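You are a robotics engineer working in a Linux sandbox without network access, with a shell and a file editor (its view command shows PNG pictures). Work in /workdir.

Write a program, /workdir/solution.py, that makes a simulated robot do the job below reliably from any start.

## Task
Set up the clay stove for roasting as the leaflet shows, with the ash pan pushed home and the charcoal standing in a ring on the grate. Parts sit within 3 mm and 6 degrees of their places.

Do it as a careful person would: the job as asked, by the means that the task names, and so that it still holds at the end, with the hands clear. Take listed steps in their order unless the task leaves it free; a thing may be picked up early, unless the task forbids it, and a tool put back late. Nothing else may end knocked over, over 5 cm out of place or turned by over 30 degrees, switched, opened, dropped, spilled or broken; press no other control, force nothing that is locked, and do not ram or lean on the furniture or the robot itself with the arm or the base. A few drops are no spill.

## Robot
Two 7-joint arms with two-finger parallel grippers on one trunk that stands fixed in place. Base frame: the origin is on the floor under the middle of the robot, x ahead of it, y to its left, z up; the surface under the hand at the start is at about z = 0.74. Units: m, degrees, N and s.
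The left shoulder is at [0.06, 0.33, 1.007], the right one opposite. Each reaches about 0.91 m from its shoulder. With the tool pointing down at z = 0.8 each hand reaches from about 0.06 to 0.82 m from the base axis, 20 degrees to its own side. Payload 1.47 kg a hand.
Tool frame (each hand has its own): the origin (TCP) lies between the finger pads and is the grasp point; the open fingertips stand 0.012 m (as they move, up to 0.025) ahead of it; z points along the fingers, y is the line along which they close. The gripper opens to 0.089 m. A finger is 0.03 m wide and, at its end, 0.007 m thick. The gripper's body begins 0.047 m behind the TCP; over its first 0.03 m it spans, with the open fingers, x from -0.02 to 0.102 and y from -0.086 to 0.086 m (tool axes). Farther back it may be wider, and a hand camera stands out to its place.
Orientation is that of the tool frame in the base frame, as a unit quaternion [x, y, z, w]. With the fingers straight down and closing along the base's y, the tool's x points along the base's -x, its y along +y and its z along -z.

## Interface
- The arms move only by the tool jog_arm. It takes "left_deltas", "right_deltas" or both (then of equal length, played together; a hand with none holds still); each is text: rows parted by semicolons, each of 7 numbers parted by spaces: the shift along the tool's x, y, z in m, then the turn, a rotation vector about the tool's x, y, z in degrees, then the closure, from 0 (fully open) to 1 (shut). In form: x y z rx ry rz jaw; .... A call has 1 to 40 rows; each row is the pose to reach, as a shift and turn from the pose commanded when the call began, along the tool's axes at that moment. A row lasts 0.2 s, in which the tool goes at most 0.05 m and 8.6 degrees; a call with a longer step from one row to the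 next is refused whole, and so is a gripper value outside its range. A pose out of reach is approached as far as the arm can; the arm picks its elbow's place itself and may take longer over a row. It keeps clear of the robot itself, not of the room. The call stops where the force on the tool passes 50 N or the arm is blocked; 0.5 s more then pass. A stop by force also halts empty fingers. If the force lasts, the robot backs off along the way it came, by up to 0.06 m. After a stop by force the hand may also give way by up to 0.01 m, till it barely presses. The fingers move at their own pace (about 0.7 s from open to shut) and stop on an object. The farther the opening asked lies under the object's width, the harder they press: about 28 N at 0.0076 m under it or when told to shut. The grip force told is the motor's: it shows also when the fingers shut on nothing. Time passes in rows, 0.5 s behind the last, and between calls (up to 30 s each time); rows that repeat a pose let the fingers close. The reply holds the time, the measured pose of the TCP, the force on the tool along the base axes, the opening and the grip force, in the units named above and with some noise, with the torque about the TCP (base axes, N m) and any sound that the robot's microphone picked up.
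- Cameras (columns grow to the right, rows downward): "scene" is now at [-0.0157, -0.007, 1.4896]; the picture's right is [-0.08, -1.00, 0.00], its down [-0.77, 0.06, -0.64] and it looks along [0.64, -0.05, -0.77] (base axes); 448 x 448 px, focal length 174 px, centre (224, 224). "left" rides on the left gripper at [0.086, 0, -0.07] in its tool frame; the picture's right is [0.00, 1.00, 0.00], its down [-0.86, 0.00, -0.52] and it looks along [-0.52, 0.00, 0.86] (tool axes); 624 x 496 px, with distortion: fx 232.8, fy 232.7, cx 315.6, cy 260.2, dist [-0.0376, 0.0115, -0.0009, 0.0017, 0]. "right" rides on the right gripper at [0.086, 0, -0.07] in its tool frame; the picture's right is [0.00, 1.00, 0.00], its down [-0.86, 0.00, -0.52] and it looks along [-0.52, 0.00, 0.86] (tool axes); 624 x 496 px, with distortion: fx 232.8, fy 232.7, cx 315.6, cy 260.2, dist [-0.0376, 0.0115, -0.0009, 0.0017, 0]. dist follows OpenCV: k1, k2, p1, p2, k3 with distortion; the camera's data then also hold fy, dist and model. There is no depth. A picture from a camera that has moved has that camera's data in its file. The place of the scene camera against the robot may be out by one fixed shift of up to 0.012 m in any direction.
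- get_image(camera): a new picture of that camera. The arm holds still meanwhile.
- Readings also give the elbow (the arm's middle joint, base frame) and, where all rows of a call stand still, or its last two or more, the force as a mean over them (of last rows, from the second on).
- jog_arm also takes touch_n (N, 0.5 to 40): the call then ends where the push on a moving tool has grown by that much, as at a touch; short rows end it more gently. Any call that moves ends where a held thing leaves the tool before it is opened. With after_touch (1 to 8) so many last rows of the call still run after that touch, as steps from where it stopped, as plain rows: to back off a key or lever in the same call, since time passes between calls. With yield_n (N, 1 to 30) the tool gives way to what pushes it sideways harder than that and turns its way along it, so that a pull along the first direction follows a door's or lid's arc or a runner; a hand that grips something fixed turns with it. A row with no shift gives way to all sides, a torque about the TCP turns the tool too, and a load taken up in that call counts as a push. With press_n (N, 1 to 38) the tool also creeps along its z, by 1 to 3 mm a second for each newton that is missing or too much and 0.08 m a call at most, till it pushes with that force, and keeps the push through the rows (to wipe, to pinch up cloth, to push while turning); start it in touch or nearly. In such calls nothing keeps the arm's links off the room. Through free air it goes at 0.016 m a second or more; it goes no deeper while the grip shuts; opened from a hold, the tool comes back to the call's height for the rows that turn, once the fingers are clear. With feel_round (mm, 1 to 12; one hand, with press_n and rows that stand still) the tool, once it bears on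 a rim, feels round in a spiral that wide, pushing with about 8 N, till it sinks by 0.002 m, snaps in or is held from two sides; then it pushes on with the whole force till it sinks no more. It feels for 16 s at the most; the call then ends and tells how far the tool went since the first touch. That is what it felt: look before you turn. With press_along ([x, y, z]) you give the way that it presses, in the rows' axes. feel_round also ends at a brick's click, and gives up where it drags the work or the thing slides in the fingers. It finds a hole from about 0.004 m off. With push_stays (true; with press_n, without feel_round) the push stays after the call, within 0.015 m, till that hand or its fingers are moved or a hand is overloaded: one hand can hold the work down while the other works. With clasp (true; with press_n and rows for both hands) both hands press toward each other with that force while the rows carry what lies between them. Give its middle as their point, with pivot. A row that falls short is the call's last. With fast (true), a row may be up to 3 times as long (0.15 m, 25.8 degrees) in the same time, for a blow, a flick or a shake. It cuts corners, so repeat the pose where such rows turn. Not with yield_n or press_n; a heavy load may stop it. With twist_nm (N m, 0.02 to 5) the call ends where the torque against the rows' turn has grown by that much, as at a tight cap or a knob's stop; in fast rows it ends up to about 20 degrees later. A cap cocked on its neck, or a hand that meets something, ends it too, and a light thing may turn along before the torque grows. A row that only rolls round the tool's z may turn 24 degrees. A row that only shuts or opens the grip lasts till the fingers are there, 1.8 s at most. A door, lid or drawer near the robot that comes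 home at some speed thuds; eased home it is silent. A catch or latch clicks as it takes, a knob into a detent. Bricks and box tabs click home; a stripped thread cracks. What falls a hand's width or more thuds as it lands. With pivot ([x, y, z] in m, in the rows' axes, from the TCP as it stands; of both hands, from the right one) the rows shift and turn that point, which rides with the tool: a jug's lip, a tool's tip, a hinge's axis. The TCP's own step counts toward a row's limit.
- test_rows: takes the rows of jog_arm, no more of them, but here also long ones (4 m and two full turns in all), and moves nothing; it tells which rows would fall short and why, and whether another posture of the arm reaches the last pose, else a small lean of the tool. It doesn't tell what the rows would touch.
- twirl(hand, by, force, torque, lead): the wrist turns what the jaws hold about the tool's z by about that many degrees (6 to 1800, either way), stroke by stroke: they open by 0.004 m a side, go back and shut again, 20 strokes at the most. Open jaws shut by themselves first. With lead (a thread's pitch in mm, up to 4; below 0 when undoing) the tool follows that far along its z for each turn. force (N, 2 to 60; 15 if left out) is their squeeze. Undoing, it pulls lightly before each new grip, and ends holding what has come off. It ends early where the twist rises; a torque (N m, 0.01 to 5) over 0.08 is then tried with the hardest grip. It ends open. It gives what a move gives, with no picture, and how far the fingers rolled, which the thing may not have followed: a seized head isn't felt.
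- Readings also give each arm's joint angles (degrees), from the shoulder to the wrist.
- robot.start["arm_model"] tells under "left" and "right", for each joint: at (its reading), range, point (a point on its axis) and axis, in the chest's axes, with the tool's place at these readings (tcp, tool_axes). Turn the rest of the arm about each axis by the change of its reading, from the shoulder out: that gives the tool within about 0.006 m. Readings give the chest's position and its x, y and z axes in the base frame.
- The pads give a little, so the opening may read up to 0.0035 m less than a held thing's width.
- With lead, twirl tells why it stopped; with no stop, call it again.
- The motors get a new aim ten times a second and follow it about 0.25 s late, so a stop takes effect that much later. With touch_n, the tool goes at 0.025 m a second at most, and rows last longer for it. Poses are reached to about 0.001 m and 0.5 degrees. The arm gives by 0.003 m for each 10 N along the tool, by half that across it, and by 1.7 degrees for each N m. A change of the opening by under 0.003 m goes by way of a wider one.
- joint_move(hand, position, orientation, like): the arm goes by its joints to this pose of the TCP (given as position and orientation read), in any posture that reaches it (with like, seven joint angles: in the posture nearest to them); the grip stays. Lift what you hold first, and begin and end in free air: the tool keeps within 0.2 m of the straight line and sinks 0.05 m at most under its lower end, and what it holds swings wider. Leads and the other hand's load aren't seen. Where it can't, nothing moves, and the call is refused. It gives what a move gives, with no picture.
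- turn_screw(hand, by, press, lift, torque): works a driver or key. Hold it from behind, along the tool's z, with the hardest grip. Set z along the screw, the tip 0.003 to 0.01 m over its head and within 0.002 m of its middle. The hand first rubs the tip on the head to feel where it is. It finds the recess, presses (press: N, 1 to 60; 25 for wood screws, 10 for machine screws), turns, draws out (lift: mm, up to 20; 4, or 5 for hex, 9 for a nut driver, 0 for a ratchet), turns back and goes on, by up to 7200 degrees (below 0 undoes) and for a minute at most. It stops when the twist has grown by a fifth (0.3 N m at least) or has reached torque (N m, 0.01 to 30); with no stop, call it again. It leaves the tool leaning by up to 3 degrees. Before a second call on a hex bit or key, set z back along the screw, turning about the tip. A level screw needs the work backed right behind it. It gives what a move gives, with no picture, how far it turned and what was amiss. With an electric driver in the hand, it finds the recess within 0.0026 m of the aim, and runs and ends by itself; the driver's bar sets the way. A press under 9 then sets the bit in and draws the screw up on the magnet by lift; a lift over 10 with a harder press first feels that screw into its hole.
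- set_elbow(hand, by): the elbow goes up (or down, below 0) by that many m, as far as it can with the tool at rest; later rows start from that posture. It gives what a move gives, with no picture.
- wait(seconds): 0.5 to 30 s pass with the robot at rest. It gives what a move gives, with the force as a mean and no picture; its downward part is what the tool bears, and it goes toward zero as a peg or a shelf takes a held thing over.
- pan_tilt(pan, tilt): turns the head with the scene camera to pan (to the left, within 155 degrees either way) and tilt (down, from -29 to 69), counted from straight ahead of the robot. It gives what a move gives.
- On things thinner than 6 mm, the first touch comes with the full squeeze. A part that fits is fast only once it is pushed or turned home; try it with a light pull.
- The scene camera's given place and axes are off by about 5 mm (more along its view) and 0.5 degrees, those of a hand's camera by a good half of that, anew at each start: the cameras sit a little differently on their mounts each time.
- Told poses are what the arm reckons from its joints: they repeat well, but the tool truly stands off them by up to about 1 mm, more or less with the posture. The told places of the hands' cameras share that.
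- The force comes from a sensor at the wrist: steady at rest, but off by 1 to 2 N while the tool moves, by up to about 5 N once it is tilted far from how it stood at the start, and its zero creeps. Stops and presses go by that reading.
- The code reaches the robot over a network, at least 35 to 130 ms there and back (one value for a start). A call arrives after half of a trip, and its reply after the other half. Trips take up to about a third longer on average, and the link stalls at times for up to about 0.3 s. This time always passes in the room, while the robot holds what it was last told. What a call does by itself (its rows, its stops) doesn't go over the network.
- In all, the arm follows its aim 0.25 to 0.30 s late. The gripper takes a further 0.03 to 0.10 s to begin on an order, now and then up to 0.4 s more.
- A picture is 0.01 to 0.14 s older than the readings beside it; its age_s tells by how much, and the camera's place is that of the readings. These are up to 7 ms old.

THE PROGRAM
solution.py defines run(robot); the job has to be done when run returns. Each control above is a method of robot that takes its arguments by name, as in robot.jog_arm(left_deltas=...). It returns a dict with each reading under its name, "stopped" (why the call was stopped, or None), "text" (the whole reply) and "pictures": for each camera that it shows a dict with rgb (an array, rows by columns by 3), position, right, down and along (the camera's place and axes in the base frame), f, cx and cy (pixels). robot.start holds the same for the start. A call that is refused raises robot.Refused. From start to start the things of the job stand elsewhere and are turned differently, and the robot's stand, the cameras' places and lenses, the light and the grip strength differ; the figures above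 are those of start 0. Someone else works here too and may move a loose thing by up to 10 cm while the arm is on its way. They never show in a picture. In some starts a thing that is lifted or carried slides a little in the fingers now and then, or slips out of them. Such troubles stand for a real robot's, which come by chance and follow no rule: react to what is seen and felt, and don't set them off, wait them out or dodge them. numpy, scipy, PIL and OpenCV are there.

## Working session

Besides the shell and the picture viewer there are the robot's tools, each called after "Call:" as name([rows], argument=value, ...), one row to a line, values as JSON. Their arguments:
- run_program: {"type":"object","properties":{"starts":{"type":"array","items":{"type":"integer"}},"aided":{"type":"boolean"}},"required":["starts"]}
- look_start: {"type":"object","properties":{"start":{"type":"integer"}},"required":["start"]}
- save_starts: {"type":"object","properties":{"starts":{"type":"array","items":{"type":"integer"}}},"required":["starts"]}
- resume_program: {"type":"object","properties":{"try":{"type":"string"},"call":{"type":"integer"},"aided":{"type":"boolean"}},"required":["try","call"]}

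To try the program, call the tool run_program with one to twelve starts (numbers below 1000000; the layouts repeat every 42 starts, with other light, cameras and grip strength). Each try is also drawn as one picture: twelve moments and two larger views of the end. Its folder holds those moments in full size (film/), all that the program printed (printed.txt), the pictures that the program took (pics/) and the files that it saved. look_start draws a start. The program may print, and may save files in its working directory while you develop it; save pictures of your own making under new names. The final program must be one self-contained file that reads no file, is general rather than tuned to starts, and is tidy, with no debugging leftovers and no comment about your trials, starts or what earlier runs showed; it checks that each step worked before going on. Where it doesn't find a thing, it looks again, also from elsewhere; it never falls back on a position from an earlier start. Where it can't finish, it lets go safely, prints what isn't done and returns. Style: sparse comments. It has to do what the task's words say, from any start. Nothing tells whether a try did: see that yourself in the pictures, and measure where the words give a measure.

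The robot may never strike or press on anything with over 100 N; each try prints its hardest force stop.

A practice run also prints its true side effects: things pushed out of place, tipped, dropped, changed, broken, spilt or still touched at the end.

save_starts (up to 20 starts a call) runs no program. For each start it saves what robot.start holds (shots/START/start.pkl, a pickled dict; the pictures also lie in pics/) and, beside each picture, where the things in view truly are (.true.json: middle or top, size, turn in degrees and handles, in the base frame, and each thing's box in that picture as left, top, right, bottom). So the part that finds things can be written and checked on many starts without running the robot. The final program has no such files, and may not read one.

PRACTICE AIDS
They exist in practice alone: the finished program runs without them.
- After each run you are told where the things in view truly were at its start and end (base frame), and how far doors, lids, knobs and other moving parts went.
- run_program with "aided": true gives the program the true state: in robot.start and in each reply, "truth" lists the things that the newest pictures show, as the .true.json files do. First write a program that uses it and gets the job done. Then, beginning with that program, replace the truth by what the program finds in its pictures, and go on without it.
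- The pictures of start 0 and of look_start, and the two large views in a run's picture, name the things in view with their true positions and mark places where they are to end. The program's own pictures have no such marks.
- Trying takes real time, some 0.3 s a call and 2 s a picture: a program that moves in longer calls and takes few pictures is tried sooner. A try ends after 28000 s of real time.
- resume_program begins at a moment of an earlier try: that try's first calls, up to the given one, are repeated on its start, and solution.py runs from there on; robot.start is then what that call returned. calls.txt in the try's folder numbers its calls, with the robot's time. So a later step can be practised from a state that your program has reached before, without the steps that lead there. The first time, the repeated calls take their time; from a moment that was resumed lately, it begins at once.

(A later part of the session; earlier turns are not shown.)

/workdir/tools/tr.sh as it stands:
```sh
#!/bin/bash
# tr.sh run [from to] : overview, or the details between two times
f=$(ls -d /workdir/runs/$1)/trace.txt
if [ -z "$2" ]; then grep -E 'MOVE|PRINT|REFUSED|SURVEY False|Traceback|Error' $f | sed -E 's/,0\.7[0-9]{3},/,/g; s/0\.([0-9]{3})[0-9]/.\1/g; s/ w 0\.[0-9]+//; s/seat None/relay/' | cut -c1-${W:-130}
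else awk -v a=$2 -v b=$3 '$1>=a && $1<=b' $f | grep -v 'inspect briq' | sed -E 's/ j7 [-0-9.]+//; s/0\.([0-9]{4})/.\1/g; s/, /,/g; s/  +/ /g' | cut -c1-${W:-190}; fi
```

Call:
run_program(starts=[24,2,8,41,32,27], aided=true)

```text
start 24: the program ran to its end; ended at 999 s after 486 calls; force stops 0; side effects: none; picture: runs/025_start24/film.png
truly, at the start (base frame, m): clay stove middle [0.409, -0.039, 0.821], turned -22.0 degrees; ash pan middle [0.884, 0.065, 0.753], turned 77.0 degrees; clay grate middle [0.764, 0.255, 0.762], turned 82.0 degrees; charcoal briquette middle [0.58, 0.217, 0.772], turned 133.0 degrees; charcoal briquette middle [0.698, -0.06, 0.767], turned 95.0 degrees; charcoal briquette middle [0.472, 0.285, 0.767], turned 60.0 degrees; charcoal briquette middle [0.644, 0.122, 0.767], turned -96.0 degrees; charcoal briquette middle [0.678, 0.481, 0.767], turned 43.0 degrees; charcoal briquette middle [0.744, 0.364, 0.772], turned -46.0 degrees; pot rest middle [0.631, -0.085, 0.752], turned 141.0 degrees; pot rest middle [0.804, -0.164, 0.752], turned -46.0 degrees; pot rest middle [0.543, -0.214, 0.752], turned 54.0 degrees; round grill middle [0.69, -0.388, 0.759], turned -93.0 degrees
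truly, at the end (base frame, m): clay stove middle [0.408, -0.033, 0.821], turned -5.0 degrees; ash pan middle [0.404, -0.082, 0.767], turned -5.0 degrees; clay grate middle [0.409, -0.032, 0.832], turned -5.0 degrees; charcoal briquette middle [0.425, -0.07, 0.854], turned 175.0 degrees; charcoal briquette middle [0.367, -0.029, 0.854], turned -128.0 degrees; charcoal briquette middle [0.449, -0.036, 0.854], turned 55.0 degrees; charcoal briquette middle [0.431, 0.001, 0.854], turned -65.0 degrees; charcoal briquette middle [0.384, -0.067, 0.854], turned 115.0 degrees; charcoal briquette middle [0.391, 0.004, 0.854], turned 54.0 degrees; pot rest middle [0.328, -0.07, 0.902], turned -45.0 degrees; pot rest middle [0.416, 0.054, 0.902], turned 50.0 degrees; pot rest middle [0.48, -0.083, 0.902], turned -26.0 degrees; round grill middle [0.409, -0.033, 0.928], turned 1.0 degrees
Looking again, as the briquette did not come down on its place.
The stove is set up.

start 2: the program ran to its end; ended at 1429 s after 748 calls; force stops 0; side effects: none; picture: runs/025_start2/film.png
truly, at the start (base frame, m): clay stove middle [0.655, -0.006, 0.821], turned -17.0 degrees; ash pan middle [0.848, -0.01, 0.753], turned 16.0 degrees; clay grate middle [0.719, 0.335, 0.762], turned -87.0 degrees; charcoal briquette middle [0.531, 0.168, 0.772], turned 79.0 degrees; charcoal briquette middle [0.614, 0.214, 0.772], turned -51.0 degrees; charcoal briquette middle [0.498, 0.472, 0.767], turned -82.0 degrees; charcoal briquette middle [0.413, 0.223, 0.767], turned 168.0 degrees; charcoal briquette middle [0.533, 0.235, 0.772], turned 48.0 degrees; charcoal briquette middle [0.471, 0.289, 0.767], turned -177.0 degrees; pot rest middle [0.491, -0.147, 0.752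], turned -109.0 degrees; pot rest middle [0.522, -0.337, 0.757], turned 111.0 degrees; pot rest middle [0.659, -0.228, 0.752], turned -123.0 degrees; round grill middle [0.713, -0.371, 0.759], turned -88.0 degrees; grill tray middle [0.668, -0.372, 0.747], turned -88.0 degrees
truly, at the end (base frame, m): clay stove middle [0.515, -0.039, 0.821], turned 0.0 degrees; ash pan middle [0.515, -0.088, 0.767], turned 0.0 degrees; clay grate middle [0.514, -0.039, 0.832], turned -121.0 degrees; charcoal briquette middle [0.474, -0.038, 0.854], turned 59.0 degrees; charcoal briquette middle [0.557, -0.04, 0.854], turned 60.0 degrees; charcoal briquette middle [0.534, -0.076, 0.854], turned 179.0 degrees; charcoal briquette middle [0.495, -0.074, 0.854], turned -180.0 degrees; charcoal briquette middle [0.495, -0.003, 0.854], turned 55.0 degrees; charcoal briquette middle [0.535, -0.003, 0.854], turned -121.0 degrees; pot rest middle [0.591, -0.084, 0.902], turned -121.0 degrees; pot rest middle [0.439, -0.082, 0.902], turned 97.0 degrees; pot rest middle [0.516, 0.05, 0.902], turned 23.0 degrees; round grill middle [0.515, -0.038, 0.928], turned 1.0 degrees
Looking again, as the fingers met something over the briquette.
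Looking again, as the fingers met something over the briquette.
Looking again, as the fingers met something over the briquette.
Looking again, as the fingers met something over the briquette.
Looking again, as the fingers met something over the briquette.
The stove is set up.

start 8: the program ran to its end; ended at 981 s after 470 calls; force stops 0; side effects: none; picture: runs/025_start8/film.png
truly, at the start (base frame, m): clay stove middle [0.547, 0.044, 0.821], turned -58.0 degrees; ash pan middle [0.876, 0.127, 0.753], turned -59.0 degrees; clay grate middle [0.774, 0.349, 0.762], turned 39.0 degrees; charcoal briquette middle [0.439, 0.282, 0.767], turned 121.0 degrees; charcoal briquette middle [0.43, 0.385, 0.767], turned -127.0 degrees; charcoal briquette middle [0.609, 0.442, 0.772], turned -166.0 degrees; charcoal briquette middle [0.551, 0.42, 0.772], turned 122.0 degrees; charcoal briquette middle [0.747, 0.152, 0.767], turned 172.0 degrees; charcoal briquette middle [0.564, 0.225, 0.767], turned 58.0 degrees; pot rest middle [0.65, -0.457, 0.752], turned 7.0 degrees; pot rest middle [0.74, -0.102, 0.752], turned 127.0 degrees; pot rest middle [0.414, -0.182, 0.752], turned -70.0 degrees; round grill middle [0.696, -0.258, 0.759], turned 2.0 degrees
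truly, at the end (base frame, m): clay stove middle [0.547, 0.044, 0.821], turned -58.0 degrees; ash pan middle [0.504, 0.019, 0.767], turned -58.0 degrees; clay grate middle [0.547, 0.045, 0.832], turned -58.0 degrees; charcoal briquette middle [0.504, 0.044, 0.854], turned -178.0 degrees; charcoal briquette middle [0.587, 0.046, 0.854], turned -118.0 degrees; charcoal briquette middle [0.528, 0.008, 0.854], turned -119.0 degrees; charcoal briquette middle [0.525, 0.079, 0.854], turned 2.0 degrees; charcoal briquette middle [0.566, 0.08, 0.854], turned -119.0 degrees; charcoal briquette middle [0.569, 0.009, 0.854], turned 2.0 degrees; pot rest middle [0.621, 0.091, 0.902], turned -117.0 degrees; pot rest middle [0.55, -0.044, 0.902], turned -149.0 degrees; pot rest middle [0.469, 0.085, 0.902], turned -2.0 degrees; round grill middle [0.547, 0.046, 0.928], turned -58.0 degrees
The stove is set up.

start 41: the program ran to its end; ended at 961 s after 486 calls; force stops 0; side effects: none; picture: runs/025_start41/film.png
truly, at the start (base frame, m): clay stove middle [0.614, 0.05, 0.821], turned -94.0 degrees; ash pan middle [0.823, 0.107, 0.753], turned 162.0 degrees; clay grate middle [0.728, 0.379, 0.762], turned -15.0 degrees; charcoal briquette middle [0.634, 0.607, 0.767], turned -156.0 degrees; charcoal briquette middle [0.446, 0.221, 0.767], turned -116.0 degrees; charcoal briquette middle [0.457, -0.038, 0.767], turned -178.0 degrees; charcoal briquette middle [0.6, 0.255, 0.772], turned 148.0 degrees; charcoal briquette middle [0.46, 0.082, 0.767], turned -39.0 degrees; charcoal briquette middle [0.466, 0.373, 0.767], turned 64.0 degrees; pot rest middle [0.691, -0.112, 0.752], turned 95.0 degrees; pot rest middle [0.509, -0.27, 0.757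], turned 53.0 degrees; pot rest middle [0.534, -0.124, 0.752], turned -127.0 degrees; round grill middle [0.704, -0.295, 0.759], turned -91.0 degrees
truly, at the end (base frame, m): clay stove middle [0.436, 0.043, 0.821], turned 6.0 degrees; ash pan middle [0.44, -0.007, 0.767], turned 6.0 degrees; clay grate middle [0.437, 0.043, 0.832], turned 6.0 degrees; charcoal briquette middle [0.452, 0.08, 0.854], turned -113.0 degrees; charcoal briquette middle [0.477, 0.047, 0.854], turned -53.0 degrees; charcoal briquette middle [0.46, 0.009, 0.854], turned 7.0 degrees; charcoal briquette middle [0.42, 0.004, 0.854], turned -172.0 degrees; charcoal briquette middle [0.395, 0.038, 0.854], turned -54.0 degrees; charcoal briquette middle [0.41, 0.076, 0.854], turned 65.0 degrees; pot rest middle [0.364, -0.008, 0.902], turned 161.0 degrees; pot rest middle [0.427, 0.13, 0.902], turned -58.0 degrees; pot rest middle [0.516, 0.007, 0.902], turned -107.0 degrees; round grill middle [0.436, 0.042, 0.928], turned 6.0 degrees
Looking again, as a thing slipped out of the left hand.
The stove is set up.

start 32: the program ran to its end; ended at 1020 s after 484 calls; force stops 0; side effects: none; picture: runs/025_start32/film.png
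truly, at the start (base frame, m): clay stove middle [0.634, -0.057, 0.821], turned -90.0 degrees; ash pan middle [0.691, 0.242, 0.758], turned -90.0 degrees; clay grate middle [0.71, 0.37, 0.762], turned -90.0 degrees; charcoal briquette middle [0.66, 0.178, 0.767], turned -91.0 degrees; charcoal briquette middle [0.541, 0.162, 0.767], turned 139.0 degrees; charcoal briquette middle [0.43, -0.097, 0.767], turned -79.0 degrees; charcoal briquette middle [0.545, 0.252, 0.772], turned -147.0 degrees; charcoal briquette middle [0.476, 0.238, 0.772], turned -9.0 degrees; charcoal briquette middle [0.845, 0.019, 0.767], turned -148.0 degrees; pot rest middle [0.367, 0.089, 0.752], turned -99.0 degrees; pot rest middle [0.52, -0.223, 0.757], turned 42.0 degrees; pot rest middle [0.462, -0.227, 0.757], turned 158.0 degrees; round grill middle [0.661, -0.311, 0.759], turned -89.0 degrees
truly, at the end (base frame, m): clay stove middle [0.612, -0.064, 0.821], turned -86.0 degrees; ash pan middle [0.563, -0.066, 0.767], turned -86.0 degrees; charcoal briquette middle [0.614, -0.105, 0.854], turned -26.0 degrees; charcoal briquette middle [0.647, -0.041, 0.854], turned -85.0 degrees; charcoal briquette middle [0.575, -0.046, 0.854], turned 98.0 degrees; charcoal briquette middle [0.609, -0.023, 0.854], turned -26.0 degrees; charcoal briquette middle [0.649, -0.082, 0.854], turned 33.0 degrees; charcoal briquette middle [0.578, -0.087, 0.854], turned 154.0 degrees; pot rest middle [0.564, 0.01, 0.902], turned -66.0 degrees; pot rest middle [0.573, -0.143, 0.902], turned 145.0 degrees; pot rest middle [0.466, -0.225, 0.757], turned 158.0 degrees; round grill middle [0.667, -0.311, 0.759], turned -89.0 degrees
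Looking again, as the briquette is not where it was.
Looking again, as there is no way on with the pot rest.
Not in place: 1 pot rest, 1 grill

start 27: the program ran to its end; ended at 1167 s after 615 calls; force stops 0; side effects: none; picture: runs/025_start27/film.png
truly, at the start (base frame, m): clay stove middle [0.615, 0.038, 0.821], turned -92.0 degrees; ash pan middle [0.696, 0.222, 0.758], turned -90.0 degrees; clay grate middle [0.715, 0.35, 0.762], turned -90.0 degrees; charcoal briquette middle [0.366, 0.357, 0.767], turned 175.0 degrees; charcoal briquette middle [0.51, 0.245, 0.772], turned -45.0 degrees; charcoal briquette middle [0.808, -0.011, 0.767], turned 38.0 degrees; charcoal briquette middle [0.654, 0.538, 0.767], turned -127.0 degrees; charcoal briquette middle [0.403, 0.206, 0.767], turned 63.0 degrees; charcoal briquette middle [0.44, 0.538, 0.767], turned 157.0 degrees; pot rest middle [0.336, -0.234, 0.752], turned -63.0 degrees; pot rest middle [0.629, -0.157, 0.752], turned 167.0 degrees; pot rest middle [0.434, -0.046, 0.752], turned 96.0 degrees; round grill middle [0.555, -0.361, 0.759], turned 96.0 degrees; charcoal tray middle [0.627, 0.305, 0.747], turned -90.0 degrees
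truly, at the end (base frame, m): clay stove middle [0.583, 0.004, 0.821], turned -16.0 degrees; ash pan middle [0.57, -0.044, 0.767], turned -16.0 degrees; clay grate middle [0.584, 0.005, 0.832], turned -76.0 degrees; charcoal briquette middle [0.623, -0.007, 0.854], turned -76.0 degrees; charcoal briquette middle [0.573, 0.044, 0.854], turned 104.0 degrees; charcoal briquette middle [0.595, -0.038, 0.854], turned 104.0 degrees; charcoal briquette middle [0.613, 0.033, 0.854], turned -75.0 degrees; charcoal briquette middle [0.554, -0.024, 0.854], turned 164.0 degrees; charcoal briquette middle [0.544, 0.014, 0.854], turned -76.0 degrees; pot rest middle [0.379, -0.185, 0.752], turned 22.0 degrees; pot rest middle [0.481, -0.137, 0.752], turned -40.0 degrees; pot rest middle [0.38, -0.111, 0.752], turned 96.0 degrees; round grill middle [0.555, -0.361, 0.759], turned 96.0 degrees
Looking again, as the fingers met something over the briquette.
Looking again, as the fingers met something over the briquette.
Looking again, as the fingers met something over the briquette.
Looking again, as the fingers met something over the briquette.
Looking again, as the fingers met something over the briquette.
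Looking again, as the fingers met something over the briquette.
Not in place: 1 briquette, 3 pot rest, 1 grill
```

```bash
cd /workdir; python tools/final.py 025; for r in 24 2 8 41 32 27; do echo == $r; grep -E "MOVE|PRINT|INJECT" runs/025_start$r/trace.txt | sed -E 's/0\.([0-9]{3})[0-9]/.\1/g; s/ cost.*//' | cut -c1-120 | awk '/INJECT [0-9]/{f=3} /PRINT|INJECT|NO MOVE|LYING/{print;next} f>0{print;f--}'; done
```

```text
025_start2 12 pan [0. 0. 0.] grate 1.0 briq 2.3 rest 1.8 grill 1.0 yaw 5 tilt 0
025_start24 12 pan [ 0.3 -0.2  0. ] grate 1.4 briq 1.2 rest 0.7 grill 1.0 yaw 6 tilt 0
025_start27 8 pan [ 0.7 -0.7  0. ] grate 1.4 briq 3.2 rest -1.0 grill -1.0 yaw 1 tilt 0
025_start32 10 pan [-1.4 -0.   0. ] grate 1.4 briq 1.4 rest 1.7 grill -1.0 yaw 4 tilt 0
025_start41 12 pan [-1.2 -1.1  0. ] grate 1.0 briq 2.2 rest 1.3 grill 1.0 yaw 2 tilt 0
025_start8 12 pan [-1.6 -0.7  0. ] grate 1.0 briq 2.7 rest 0.7 grill 2.0 yaw 1 tilt 0
== 24
  27.1 INJECT tip (.580,-.174,.752,90.0)
  83.1 INJECT tip (.580,-.162,.764,90.0)
 121.0 INJECT tip (.690,-.156,.752,-150.0)
 344.1 INJECT 1 [-0.     -0.      0.      0.      0.      .122]
 354.6 MOVE grate  right (.409,-.030,.815,2.2) -> (.408,-.031,.815,-4.8) seat 1 pitch 0 w 0.018
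 379.0 MOVE briquette  left (.644,.121,.740,25.2) -> (.431,.001,.828,54.9) seat 3 pitch 0 w 0.031
 413.6 MOVE briquette  right (.699,-.060,.740,33.8) -> (.367,-.028,.828,175.2) seat 5 pitch 15 w 0.031
 473.0 INJECT 7 [-.001 -.002  0.      0.      0.     -0.    ]
 483.4 MOVE briquette  right (.423,-.070,.828,-64.6) -> (.425,-.068,.828,-64.8) seat 7 pitch 0 w 0.031
 505.1 MOVE briquette  left (.473,.284,.740,54.8) -> (.449,-.037,.828,54.8) seat 2 pitch 0 w 0.031
 532.3 INJECT 2 [-.000 -.003  0.      0.      0.     -0.    ]
 554.0 PRINT Looking again, as the briquette did not come down on its place.
 581.2 MOVE briquette  left (.472,.284,.740,-1.8) -> (.449,-.036,.828,-5.2) seat 2 pitch 0 w 0.031
 623.2 MOVE briquette  left (.745,.365,.745,13.5) -> (.390,.004,.828,115.1) seat 4 pitch 0 w 0.031
 645.8 INJECT 4 [-0.     -0.      0.      0.      0.     -.122]
 657.6 MOVE briquette  right (.368,-.031,.828,171.3) -> (.367,-.028,.828,175.3) seat 5 pitch 0 w 0.031
 677.8 MOVE briquette  left (.391,.003,.828,108.5) -> (.390,.003,.828,114.8) seat 4 pitch 0 w 0.031
 701.4 MOVE briquette  left (.677,.482,.740,-10.1) -> (.384,-.065,.828,55.2) seat 6 pitch 0 w 0.031
 725.2 INJECT 6 [ .001 -.002  0.      0.      0.      .034]
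 735.6 MOVE briquette  right (.386,-.067,.828,-121.8) -> (.384,-.066,.828,-124.8) seat 6 pitch 0 w 0.031
 758.0 MOVE pot rest  right (.804,-.165,.740,0.3) -> (.417,.052,.890,94.7) seat 8 pitch 30 w 0.024
 789.4 MOVE pot rest LYING right (.579,-.163,.764,-88.8) -> (.580,-.175,.752,90.0) seat None pitch 45 w 0.024
 825.2 MOVE pot rest LYING right (.580,-.175,.752,90.0) -> (.580,-.163,.740,30.0) seat None pitch 45 w 0.024
 860.6 MOVE pot rest  right (.580,-.163,.740,30.0) -> (.479,-.084,.890,174.9) seat 10 pitch 0 w 0.024
 893.2 MOVE pot rest LYING right (.691,-.159,.752,-150.9) -> (.655,-.188,.740,60.0) seat None pitch 45 w 0.024
 988.1 INJECT 11 [0.     0.     0.     0.     0.     .122]
 998.6 PRINT The stove is set up.
== 2
  27.2 INJECT tip (.430,-.358,.752,90.0)
  79.9 INJECT tip (.430,-.346,.764,90.0)
 120.9 INJECT tip (.480,-.158,.752,90.0)
 182.4 MOVE pot rest LYING right (.481,-.134,.752,89.2) -> (.355,-.195,.740,180.0) seat None pitch 45 w 0.024
 417.1 INJECT 1 [-0.     -0.      0.      0.      0.      .122]
 429.4 MOVE grate  left (.517,-.037,.815,7.4) -> (.516,-.036,.815,-0.3) seat 1 pitch 0 w 0.018
 447.4 MOVE briquette  left (.614,.214,.745,10.1) -> (.557,-.037,.828,119.6) seat 2 pitch 0 w 0.031
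 469.6 INJECT 2 [-.000 -.003  0.      0.      0.      0.    ]
 480.3 MOVE briquette  left (.556,-.041,.828,0.1) -> (.556,-.038,.828,-0.4) seat 2 pitch 0 w 0.031
 499.1 MOVE briquette  left (.533,.235,.745,-10.1) -> (.496,-.001,.828,-0.5) seat 4 pitch 0 w 0.031
 519.4 INJECT 4 [ 0.     -0.      0.      0.      0.     -.122]
 529.4 MOVE briquette  left (.496,-.002,.828,114.0) -> (.496,-.001,.828,119.7) seat 4 pitch 0 w 0.031
 546.4 MOVE briquette  left (.413,.225,.740,-11.6) -> (.496,-.071,.828,-0.4) seat 6 pitch 0 w 0.031
 567.2 INJECT 6 [.001 .002 0.     0.     0.     .034]
 577.1 MOVE briquette  right (.498,-.069,.828,-118.3) -> (.495,-.071,.828,-120.3) seat 6 pitch 0 w 0.031
 599.2 MOVE briquette  left (.472,.290,.740,1.8) -> (.535,-.002,.828,59.7) seat 3 pitch 0 w 0.031
 635.2 MOVE briquette  left (.498,.472,.740,35.9) -> (.535,-.073,.828,-60.4) seat 7 pitch 0 w 0.031
 655.3 INJECT 7 [ .001 -.002  0.      0.      0.     -0.    ]
 665.2 MOVE briquette  right (.539,-.075,.828,-59.6) -> (.537,-.073,.828,-60.4) seat 7 pitch 0 w 0.031
 677.9 PRINT Looking again, as the fingers met something over the briquette.
 709.6 MOVE briquette  right (.537,-.076,.828,-59.5) -> (.535,-.074,.828,-60.2) seat 7 pitch 0 w 0.031
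 727.4 PRINT Looking again, as the fingers met something over the briquette.
 782.6 MOVE briquette  right (.538,-.076,.828,-59.8) -> (.536,-.074,.828,-60.2) seat 7 pitch 0 w 0.031
 798.7 PRINT Looking again, as the fingers met something over the briquette.
 870.1 PRINT Looking again, as the fingers met something over the briquette.
 961.9 PRINT Looking again, as the fingers met something over the briquette.
1164.4 MOVE pot rest LYING right (.356,-.197,.764,176.8) -> (.355,-.308,.752,90.0) seat None pitch 45 w 0.024
1201.7 MOVE pot rest LYING right (.355,-.308,.752,90.0) -> (.380,-.271,.740,90.0) seat None pitch 45 w 0.024
1271.5 MOVE pot rest LYING right (.431,-.344,.764,-90.2) -> (.430,-.358,.752,90.0) seat None pitch 45 w 0.024
1307.1 MOVE pot rest LYING right (.430,-.358,.752,90.0) -> (.430,-.346,.740,60.0) seat None pitch 45 w 0.024
1399.5 INJECT 11 [-.000  .003  0.      0.      0.     -0.    ]
1407.4 MOVE grill  left (.515,-.034,.914,-1.7) -> (.515,-.037,.914,-0.1) seat 11 pitch 0 w 0.008
1428.7 PRINT The stove is set up.
== 8
  28.1 INJECT tip (.405,-.170,.752,-90.0)
  80.6 INJECT tip (.405,-.182,.764,90.0)
 117.6 INJECT tip (.430,-.285,.752,90.0)
 305.6 INJECT 1 [-0.      0.      0.      0.      0.      .122]
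 316.3 MOVE grate  left (.546,.044,.815,-50.7) -> (.545,.044,.815,-58.1) seat 1 pitch 0 w 0.018
 336.6 MOVE briquette  left (.562,.225,.740,-3.9) -> (.568,.010,.828,-58.0) seat 2 pitch 0 w 0.031
 357.4 INJECT 2 [ .001  .003  0.      0.      0.     -0.    ]
 367.8 MOVE briquette  right (.569,.013,.828,-57.5) -> (.567,.010,.828,-58.1) seat 2 pitch 0 w 0.031
 391.1 MOVE briquette  left (.745,.151,.740,-6.3) -> (.566,.080,.828,61.9) seat 4 pitch 15 w 0.031
 416.7 INJECT 4 [0.     0.     0.     0.     0.     .122]
 426.9 MOVE briquette  left (.564,.079,.828,68.4) -> (.564,.080,.828,62.0) seat 4 pitch 0 w 0.031
 445.9 MOVE briquette  left (.437,.281,.740,51.7) -> (.504,.043,.828,122.0) seat 6 pitch 0 w 0.031
 467.9 INJECT 6 [-.000  .002  0.      0.      0.      .034]
 478.3 MOVE briquette  left (.503,.045,.828,-176.2) -> (.504,.043,.828,-178.1) seat 6 pitch 0 w 0.031
 495.9 MOVE briquette  left (.428,.384,.740,-7.1) -> (.586,.045,.828,2.0) seat 3 pitch 0 w 0.031
 528.5 MOVE briquette  left (.550,.420,.745,5.2) -> (.524,.080,.828,-118.0) seat 5 pitch 0 w 0.031
 580.0 INJECT 7 [-.001  .002  0.      0.      0.      0.    ]
 591.5 MOVE briquette  left (.525,.010,.828,-117.4) -> (.526,.008,.828,-118.0) seat 7 pitch 0 w 0.031
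 609.5 MOVE pot rest  right (.739,-.103,.740,-1.6) -> (.548,-.042,.890,82.0) seat 10 pitch 15 w 0.024
 644.7 MOVE pot rest LYING left (.403,-.182,.764,-62.3) -> (.380,-.087,.752,-90.0) seat None pitch 45 w 0.024
 693.1 MOVE pot rest LYING right (.380,-.087,.752,-90.0) -> (.380,-.099,.740,120.0) seat None pitch 45 w 0.024
 735.5 MOVE pot rest  right (.380,-.099,.740,120.0) -> (.469,.085,.890,-58.1) seat 9 pitch 0 w 0.024
 770.8 MOVE pot rest LYING right (.431,-.262,.752,81.1) -> (.430,-.274,.740,90.0) seat None pitch 45 w 0.024
 819.6 MOVE pot rest LYING right (.429,-.271,.764,90.0) -> (.430,-.286,.752,90.0) seat None pitch 45 w 0.024
 858.6 MOVE pot rest LYING right (.430,-.286,.752,90.0) -> (.430,-.274,.740,90.0) seat None pitch 45 w 0.024
 950.9 INJECT 11 [ 0.003   .002  0.      0.      0.     -0.    ]
 958.8 MOVE grill  left (.548,.047,.914,-58.3) -> (.546,.044,.914,-58.2) seat 11 pitch 0 w 0.008
 980.9 PRINT The stove is set up.
== 41
 109.0 INJECT tip (.405,-.257,.752,-90.0)
 142.6 INJECT trouble the pot rest is not where it was
 196.5 PRINT Looking again, as a thing slipped out of the left hand.
 215.6 MOVE briquette LYING right (.436,.095,.755,130.4) -> (.380,-.119,.740,90.0) seat None pitch 35 w 0.035
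 469.5 INJECT 1 [ 0.     -0.      0.      0.      0.     -.122]
 480.2 MOVE grate  left (.433,.041,.815,-0.5) -> (.434,.042,.815,6.0) seat 1 pitch 0 w 0.018
 499.5 MOVE briquette  right (.380,-.119,.740,90.0) -> (.393,.039,.828,126.2) seat 5 pitch 15 w 0.031
 534.5 MOVE briquette  left (.444,.220,.740,51.9) -> (.474,.047,.828,126.0) seat 2 pitch 0 w 0.031
 558.4 INJECT 2 [-.003  0.001   0.      0.      0.      0.    ]
 568.9 MOVE briquette  left (.473,.047,.828,7.7) -> (.476,.046,.828,6.1) seat 2 pitch 0 w 0.031
 587.5 MOVE briquette  right (.380,-.269,.740,0.0) -> (.458,.009,.828,-173.9) seat 7 pitch 0 w 0.031
 614.7 INJECT 7 [-.002  .001  0.      0.      0.      0.    ]
 624.7 MOVE briquette  left (.456,.011,.828,-54.2) -> (.458,.009,.828,-54.0) seat 7 pitch 0 w 0.031
 646.4 MOVE briquette  left (.464,.370,.740,0.4) -> (.410,.074,.828,6.2) seat 4 pitch 0 w 0.031
 667.1 INJECT 4 [ 0.      0.      0.      0.      0.     -.122]
 677.2 MOVE briquette  left (.410,.074,.828,121.3) -> (.410,.074,.828,126.3) seat 4 pitch 0 w 0.031
 694.4 MOVE briquette  left (.634,.611,.740,45.9) -> (.451,.079,.828,66.1) seat 3 pitch 0 w 0.031
 727.1 MOVE briquette  left (.600,.254,.745,23.6) -> (.630,.330,.745,0.0) seat None pitch 0 w 0.031
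 780.9 INJECT 6 [ 0.002  -.002  0.      0.      0.      .034]
 791.0 MOVE briquette  left (.421,.002,.828,-112.5) -> (.420,.004,.828,-113.7) seat 6 pitch 0 w 0.031
 808.5 MOVE pot rest  right (.532,-.123,.740,-4.6) -> (.515,.006,.890,5.9) seat 10 pitch 0 w 0.024
 841.5 MOVE pot rest  right (.689,-.111,.740,-0.2) -> (.362,-.007,.890,66.3) seat 9 pitch 15 w 0.024
 931.9 INJECT 11 [ .003 -.000  0.      0.      0.      0.    ]
 940.3 MOVE grill  left (.438,.042,.914,5.9) -> (.433,.043,.914,6.1) seat 11 pitch 0 w 0.008
 960.4 PRINT The stove is set up.
== 32
  28.7 INJECT tip (.380,-.223,.752,-90.0)
  79.0 INJECT tip (.380,-.235,.764,90.0)
 115.6 INJECT tip (.368,-.310,.752,0.0)
 136.8 INJECT trouble the pot rest is stuck fast
 198.2 PRINT Looking again, as the briquette is not where it was.
 393.3 INJECT 1 [-0.      0.      0.      0.      0.     -.122]
 405.4 MOVE grate  right (.612,-.065,.815,-93.6) -> (.612,-.064,.815,-86.8) seat 1 pitch 0 w 0.018
 431.4 MOVE briquette  right (.396,-.163,.740,40.5) -> (.575,-.045,.828,-146.4) seat 6 pitch 0 w 0.031
 456.8 INJECT 6 [-0.002  -.002  0.      0.      0.      .034]
 467.8 MOVE briquette  right (.573,-.048,.828,155.5) -> (.575,-.045,.828,153.7) seat 6 pitch 0 w 0.031
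 486.5 MOVE briquette  left (.541,.163,.740,22.1) -> (.646,-.041,.828,153.6) seat 4 pitch 15 w 0.031
 514.7 INJECT 4 [ 0.     -0.      0.      0.      0.      .122]
 525.9 MOVE briquette  right (.646,-.040,.828,39.3) -> (.646,-.041,.828,33.3) seat 4 pitch 0 w 0.031
 550.2 MOVE briquette  right (.646,-.040,.828,39.2) -> (.646,-.041,.828,33.6) seat 4 pitch 0 w 0.031
 570.2 MOVE briquette  left (.660,.179,.740,38.0) -> (.614,-.104,.828,93.6) seat 2 pitch 15 w 0.031
 595.1 INJECT 2 [ .001 -.003  0.      0.      0.     -0.    ]
 606.4 MOVE briquette  right (.616,-.108,.828,-87.2) -> (.614,-.105,.828,-86.8) seat 2 pitch 0 w 0.031
 629.9 MOVE briquette  left (.546,.252,.745,28.2) -> (.609,-.022,.828,153.6) seat 5 pitch 0 w 0.031
 669.6 MOVE briquette  left (.845,.019,.740,26.9) -> (.705,.115,.740,0.0) seat None pitch 52 w 0.031
 725.4 INJECT 7 [-0.     0.003  0.     0.     0.    -0.   ]
 736.4 MOVE briquette  right (.578,-.084,.828,-148.5) -> (.578,-.086,.828,-146.8) seat 7 pitch 0 w 0.031
 759.9 MOVE briquette  left (.476,.240,.745,48.5) -> (.380,.215,.740,0.0) seat None pitch 0 w 0.031
 797.2 MOVE briquette  right (.380,.215,.740,0.0) -> (.648,-.082,.828,93.6) seat 3 pitch 0 w 0.031
 871.4 MOVE pot rest LYING right (.378,-.233,.764,89.0) -> (.380,-.296,.752,90.0) seat None pitch 45 w 0.024
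 914.1 MOVE pot rest LYING right (.380,-.296,.752,90.0) -> (.380,-.284,.740,90.0) seat None pitch 45 w 0.024
 986.1 NO MOVE
 986.1 PRINT Looking again, as there is no way on with the pot rest.
1013.9 NO MOVE
1020.0 PRINT Not in place: 1 pot rest, 1 grill
== 27
  65.1 INJECT tip (.374,-.174,.752,-60.0)
 119.2 INJECT tip (.380,-.184,.764,180.0)
 159.9 INJECT tip (.486,-.124,.752,-120.0)
 422.3 INJECT 1 [-0.      0.      0.      0.      0.     -.122]
 433.1 MOVE grate  left (.583,.003,.815,-22.7) -> (.582,.004,.815,-16.0) seat 1 pitch 0 w 0.018
 451.4 MOVE briquette  left (.508,.244,.745,14.8) -> (.573,.043,.828,163.9) seat 4 pitch 0 w 0.031
 474.0 INJECT 4 [ 0.     -0.      0.      0.      0.      .122]
 484.6 MOVE briquette  left (.573,.041,.828,110.5) -> (.573,.042,.828,104.0) seat 4 pitch 0 w 0.031
 503.3 MOVE briquette  left (.402,.205,.740,1.4) -> (.552,-.024,.828,103.9) seat 6 pitch 0 w 0.031
 523.9 INJECT 6 [-.000  0.003   0.      0.      0.     -.034]
 534.3 MOVE briquette  left (.552,-.022,.828,-138.2) -> (.552,-.025,.828,-136.0) seat 6 pitch 0 w 0.031
 551.8 MOVE briquette  left (.366,.355,.740,-2.5) -> (.622,-.008,.828,104.0) seat 2 pitch 15 w 0.031
 575.1 INJECT 2 [-.000 -.003  0.      0.      0.      0.    ]
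 585.2 MOVE briquette  right (.621,-.011,.828,-15.8) -> (.621,-.007,.828,-16.0) seat 2 pitch 0 w 0.031
 606.0 MOVE briquette  left (.653,.537,.740,-5.7) -> (.612,.033,.828,44.2) seat 3 pitch 0 w 0.031
 641.6 MOVE briquette  left (.440,.536,.740,34.1) -> (.542,.015,.828,163.9) seat 5 pitch 0 w 0.031
 726.2 INJECT 7 [ .002 -0.002   0.      0.      0.      0.    ]
 736.8 MOVE briquette  right (.595,-.038,.828,-75.9) -> (.592,-.036,.828,-76.0) seat 7 pitch 0 w 0.031
 748.3 PRINT Looking again, as the fingers met something over the briquette.
 816.0 MOVE briquette  right (.595,-.039,.828,-76.0) -> (.592,-.036,.828,-76.1) seat 7 pitch 0 w 0.031
 834.9 PRINT Looking again, as the fingers met something over the briquette.
 889.6 MOVE briquette  right (.595,-.039,.828,-76.1) -> (.592,-.036,.828,-76.1) seat 7 pitch 0 w 0.031
 907.0 PRINT Looking again, as the fingers met something over the briquette.
 979.3 PRINT Looking again, as the fingers met something over the briquette.
1072.2 PRINT Looking again, as the fingers met something over the briquette.
1163.2 PRINT Looking again, as the fingers met something over the briquette.
1166.7 PRINT Not in place: 1 briquette, 3 pot rest, 1 grill
```

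```bash
cd /workdir && bash tools/tr.sh 025_start24 985 999 | cut -c1-150; echo; bash tools/tr.sh 025_start32 115 140 | cut -c1-150; echo;  bash tools/tr.sh 025_start27 736 750 | cut -c1-150; bash tools/tr.sh 025_start27 816 836 | cut -c1-150; grep -A16 -E "MOVE pot rest +(left|right) \(0.46" runs/015_start32/trace.txt | cut -c1-150
```

```text
 985.2 #476 slide r [.6903,-.3892,1.0242] w .0082 F [-0.2,-0.4,-4.2] M [0.06,-0.02,-0.01] 
 987.2 #477 travel r [.4074,-.0344,1.0249] w .0082 F [-0.5,-0.5,-4.3] M [0.07,-0.06,-0.01] 
 988.1 #478 slide r [.4083,-.0341,.9871] w .0082 F [-0.4,-0.4,-3.6] M [0.05,-0.04,0.0] 
 988.1 view 85 r set_down
 988.1 fit in_hand [-0.2,-0.0,-0.6] [-0.0,-0.3,-0.1] [0.69,0.69,0.69,0.41,0.4,0.32,0.31]
 988.1 fit see_stove stove (.4082,-.0330,.7400,-5.2) 0.93 d [0.1,1.0,0.0] 0.0
 988.1 INJECT 11 [0. 0. 0. 0. 0. .1222]
 991.1 #480 probe r [.4092,-.0329,.9469] w .0082 F [-0.5,-0.4,-2.7] M [0.05,-0.04,0.0] TOUCH
 992.1 #481 grip r [.4082,-.0329,0.947] w .0148 F [-0.4,-0.4,-0.1] M [0.05,-0.03,-0.01] 
 993.2 #482 slide r [.4086,-0.033,1.0246] w .0148 F [-0.4,-0.3,-0.5] M [0.03,-0.03,0.0] 
 994.6 #483 grip r [.4086,-.0331,1.0253] w .0889 F [-0.3,-0.1,-0.1] M [0.02,-0.02,0.0] 
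 996.3 #484 travel r [0.374,-.0679,1.0254] w .0889 F [-0.4,-0.5,-0.1] M [0.07,-0.04,0.0] 
 996.3 view 86 r inspect
 996.3 fit see_stove stove (.4079,-.0332,.7400,-5.2) 0.69 d [-0.3,-0.3,0.0] 0.0
 996.3 fit inspect grill (.4089,-.0333,.9140,-1.6) 0.59 d [1.0,0.0,0.0] 3.6
 998.6 #486 travel r [.2792,-.4945,1.0797] w .0889 F [-0.3,-0.4,-0.2] M [0.05,-0.02,0.0] 
 998.6 PRINT The stove is set up.

 115.6 #45 slide r [.3804,-.2552,1.0261] w .0313 F [1.3,0.0,-0.4] M [0.03,0.11,0.15] 
 115.6 INJECT tip (.3680,-.3107,.7523,0.0)
 117.5 #46 grip r [.3798,-.2551,1.0254] w 0.04 F [1.2,0.8,-0.8] M [0.0,0.11,0.13] 
 118.8 #47 travel r [.4599,-.2457,1.0248] w 0.04 F [1.3,0.2,-0.8] M [0.05,0.13,0.16] 
 119.9 #48 slide r [.4599,-0.246,.9751] w 0.04 F [1.3,0.5,-1.1] M [0.05,0.12,0.16] 
 126.6 #49 probe r [.4598,-.2462,.8262] w 0.04 F [1.6,0.3,-0.8] M [0.05,0.15,0.19] 
 126.6 view 13 r take
 126.6 fit take pot rest (.4624,-.2270,.7450,90.4) 0.57 d [-0.8,-2.6,0.0] 0.0
 129.5 #51 probe r [.4626,-.2467,0.776] w 0.04 F [1.0,0.7,-0.9] M [0.01,0.09,0.13] 
 135.2 #52 grip r [.4617,-.2468,.7765] w .0248 F [-1.4,0.0,0.8] M [0.17,0.21,-0.09] 
 136.8 #53 slide r [.4631,-.2461,.7825] w .0239 F [1.5,-0.6,-4.2] M [0.01,0.05,-0.07] 
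 136.8 INJECT trouble the pot rest is stuck fast
 138.1 #54 probe r [.4623,-0.246,.7797] w .0239 F [0.9,-0.4,-0.7] M [0.02,0.12,-0.01] TOUCH
 139.3 #55 grip r [.4624,-0.246,.7796] w 0.04 F [1.2,0.6,-0.9] M [0.02,0.11,0.15] 

 736.8 #351 travel l [.5343,.0032,1.0254] w .0887 F [-0.5,-0.3,-0.7] M [0.07,-0.09,0.02] 
 736.8 view 67 l inspect
 736.8 fit see_stove stove (.5825,.0033,.7400,-16.0) 1.00 d [-0.5,0.0,0.0] 0.0
 736.8 MOVE briquette right (.5950,-.0389,.8280,-75.9) -> (.5925,-.0365,.8280,-76.0) seat 7 pitch 0 w 0.031 cost 1.6 0.1s
 739.3 #353 travel l [.2795,.4944,1.0804] w .0887 F [-0.9,-0.1,-0.4] M [0.03,-0.12,-0.01] 
 740.5 #354 grip r [.2806,-.4936,1.0799] w .0377 F [-0.3,0.2,-0.2] M [-0.03,-0.05,0.0] 
 742.6 #355 travel r [.5938,-.0383,1.0244] w .0377 F [-0.3,-0.2,-0.2] M [0.02,-0.03,0.0] 
 743.6 #356 slide r [.5942,-.0392,.9819] w .0377 F [0.0,0.1,-0.2] M [0.0,-0.02,0.0] 
 745.9 #357 probe r [.5942,-.0389,.9397] w .0377 F [0.1,-0.1,-0.2] M [0.03,0.02,0.0] 
 745.9 view 68 r take
 745.9 fit take briquette (.5956,-.0374,.8280,-74.0) 1.00 d [-1.3,1.0,0.0] 1.8
 745.9 fit take briquette (.5956,-.0374,.8280,-70.2) 0.85 d [-0.9,1.3,0.0] -14.3
 745.9 fit take briquette (.5956,-.0375,.8280,-83.0) 0.73 d [-1.5,0.5,0.0] 12.8
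 748.3 #359 probe r [0.595,-.0377,.9076] w 0.038 F [-0.2,0.0,1.1] M [-0.06,0.0,-0.01] TOUCH
 748.3 PRINT Looking again,as the fingers met something over the briquette.
 749.6 #360 slide r [.5951,-.0376,1.0242] w .0377 F [-0.2,-0.1,-1.0] M [0.02,-0.05,-0.02] 
 816.0 #397 travel l [.5488,-.0294,1.0254] w .0887 F [-0.6,-0.8,-0.5] M [0.16,-0.09,-0.01] 
 816.0 view 86 l inspect
 816.0 fit see_stove stove (.5828,.0029,.7400,-16.1) 1.00 d [0.1,-1.6,0.0] -0.2
 816.0 SURVEY True stov(0.583,0.003,-16) tray(0.616,-0.352,94) tray(0.627,0.304,90) leaf(0.876,-0.296,-89) briq(0.595,-0.039,-76) gril(0.557,-0.360,96
 816.0 MOVE briquette right (.5952,-.0392,.8280,-76.0) -> (.5926,-.0369,.8280,-76.1) seat 7 pitch 0 w 0.031 cost 1.6 0.0s
 824.1 #399 travel l [.2811,.4941,1.0796] w .0887 F [-0.7,-0.8,-0.6] M [0.14,-0.1,-0.01] 
 825.3 #400 grip r [.2806,-.4937,1.08] w .0377 F [0.3,-0.2,0.0] M [0.04,0.03,-0.01] 
 828.1 #401 travel r [.5949,-.0407,1.0247] w .0377 F [-0.5,-0.1,0.1] M [0.01,-0.08,0.0] 
 829.8 #402 slide r [.5942,-.0396,.9817] w .0377 F [-0.2,-0.1,0.3] M [0.03,-0.04,-0.01] 
 832.1 #403 probe r [.5946,-.0395,.9385] w .0377 F [-0.2,0.2,0.2] M [-0.02,-0.04,0.0] 
 832.1 view 87 r take
 832.1 fit take briquette (.5952,-.0371,.8280,-75.9) 0.96 d [-2.0,0.6,0.0] 0.2
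 832.1 fit take briquette (.5951,-.0372,.8280,-71.0) 0.88 d [-1.7,1.1,0.0] -15.0
 832.1 fit take briquette (.5952,-.0371,.8280,-87.0) 0.67 d [-2.1,-0.1,0.0] 9.0
 834.9 #405 probe r [.5932,-.0365,.8948] w .0371 F [-0.7,2.2,-1.3] M [0.06,0.06,-0.03] TOUCH
 834.9 PRINT Looking again,as the fingers met something over the briquette.
 597.3 MOVE pot rest  right (0.4600,-0.2262,0.7450,-1.2) -> (0.3800,-0.2358,0.7400,0.0) seat None pitch 0 w 0.024 cost 1.8 0.5s
 601.8    #266 travel l [0.28, 0.4944, 1.0793] w 0.0888 F [-0.5, 0.0, 0.2] M [0.04, -0.05, -0.02] j7 52.7 
 603.1    #267 grip r [0.2802, -0.4939, 1.0798] w 0.0405 F [0.4, 0.5, -0.7] M [-0.07, 0.04, 0.0] j7 53.6 
 605.8    #268 travel r [0.4592, -0.2273, 1.0258] w 0.0405 F [0.3, 0.8, -0.7] M [-0.09, 0.03, -0.01] j7 95.6 
 607.6    #269 slide r [0.4604, -0.2263, 0.9758] w 0.04 F [0.2, 0.3, -1.1] M [-0.02, 0.02, 0.0] j7 95.6 
 614.2    #270 probe r [0.4597, -0.2264, 0.828] w 0.0405 F [0.0, 0.5, -0.9] M [-0.05, -0.02, 0.0] j7 95.7 
 614.2    view 47 r take
 614.2    fit take pot rest (0.4622,-0.2269,0.7450,-1.2) 0.82 d [2.2, -0.6, 0.0] -0.0
 617.1    #272 probe r [0.4626, -0.2266, 0.778] w 0.0405 F [0.6, 0.8, -0.7] M [-0.1, 0.07, 0.0] j7 95.7 
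 618.5    #273 grip r [0.4626, -0.2267, 0.7793] w 0.0237 F [-0.7, 0.7, 2.4] M [-0.13, 0.1, 0.0] j7 95.7 
 621.1    #274 slide r [0.4619, -0.2269, 1.0248] w 0.0237 F [0.6, 0.7, -1.2] M [-0.07, 0.09, -0.01] j7 95.4 
 622.3    #275 travel r [0.3795, -0.2362, 1.0246] w 0.0237 F [0.5, 0.5, -0.8] M [-0.06, 0.07, -0.01] j7 95.2 
 631.1    #276 probe r [0.3797, -0.2358, 0.8229] w 0.0237 F [0.8, 1.0, -0.8] M [-0.14, 0.09, -0.01] j7 95.7 
 634.1    #277 probe r [0.3792, -0.2357, 0.7744] w 0.0237 F [0.0, 1.0, 0.8] M [-0.15, 0.06, 0.0] j7 96.2 TOUCH
 635.2    #278 grip r [0.3799, -0.2357, 0.774] w 0.0315 F [0.4, 0.8, -0.7] M [-0.1, 0.04, -0.01] j7 96.2 
 637.9    #279 slide r [0.3797, -0.2364, 1.0247] w 0.0315 F [0.5, 0.6, -1.1] M [-0.08, 0.07, -0.01] j7 94.8 
 637.9 MOVE pot rest  right (0.3800,-0.2358,0.7400,0.0) -> (0.4235,-0.0547,0.8900,-153.2) seat 10 pitch 0 w 0.024 cost 0.1 0.3s
```

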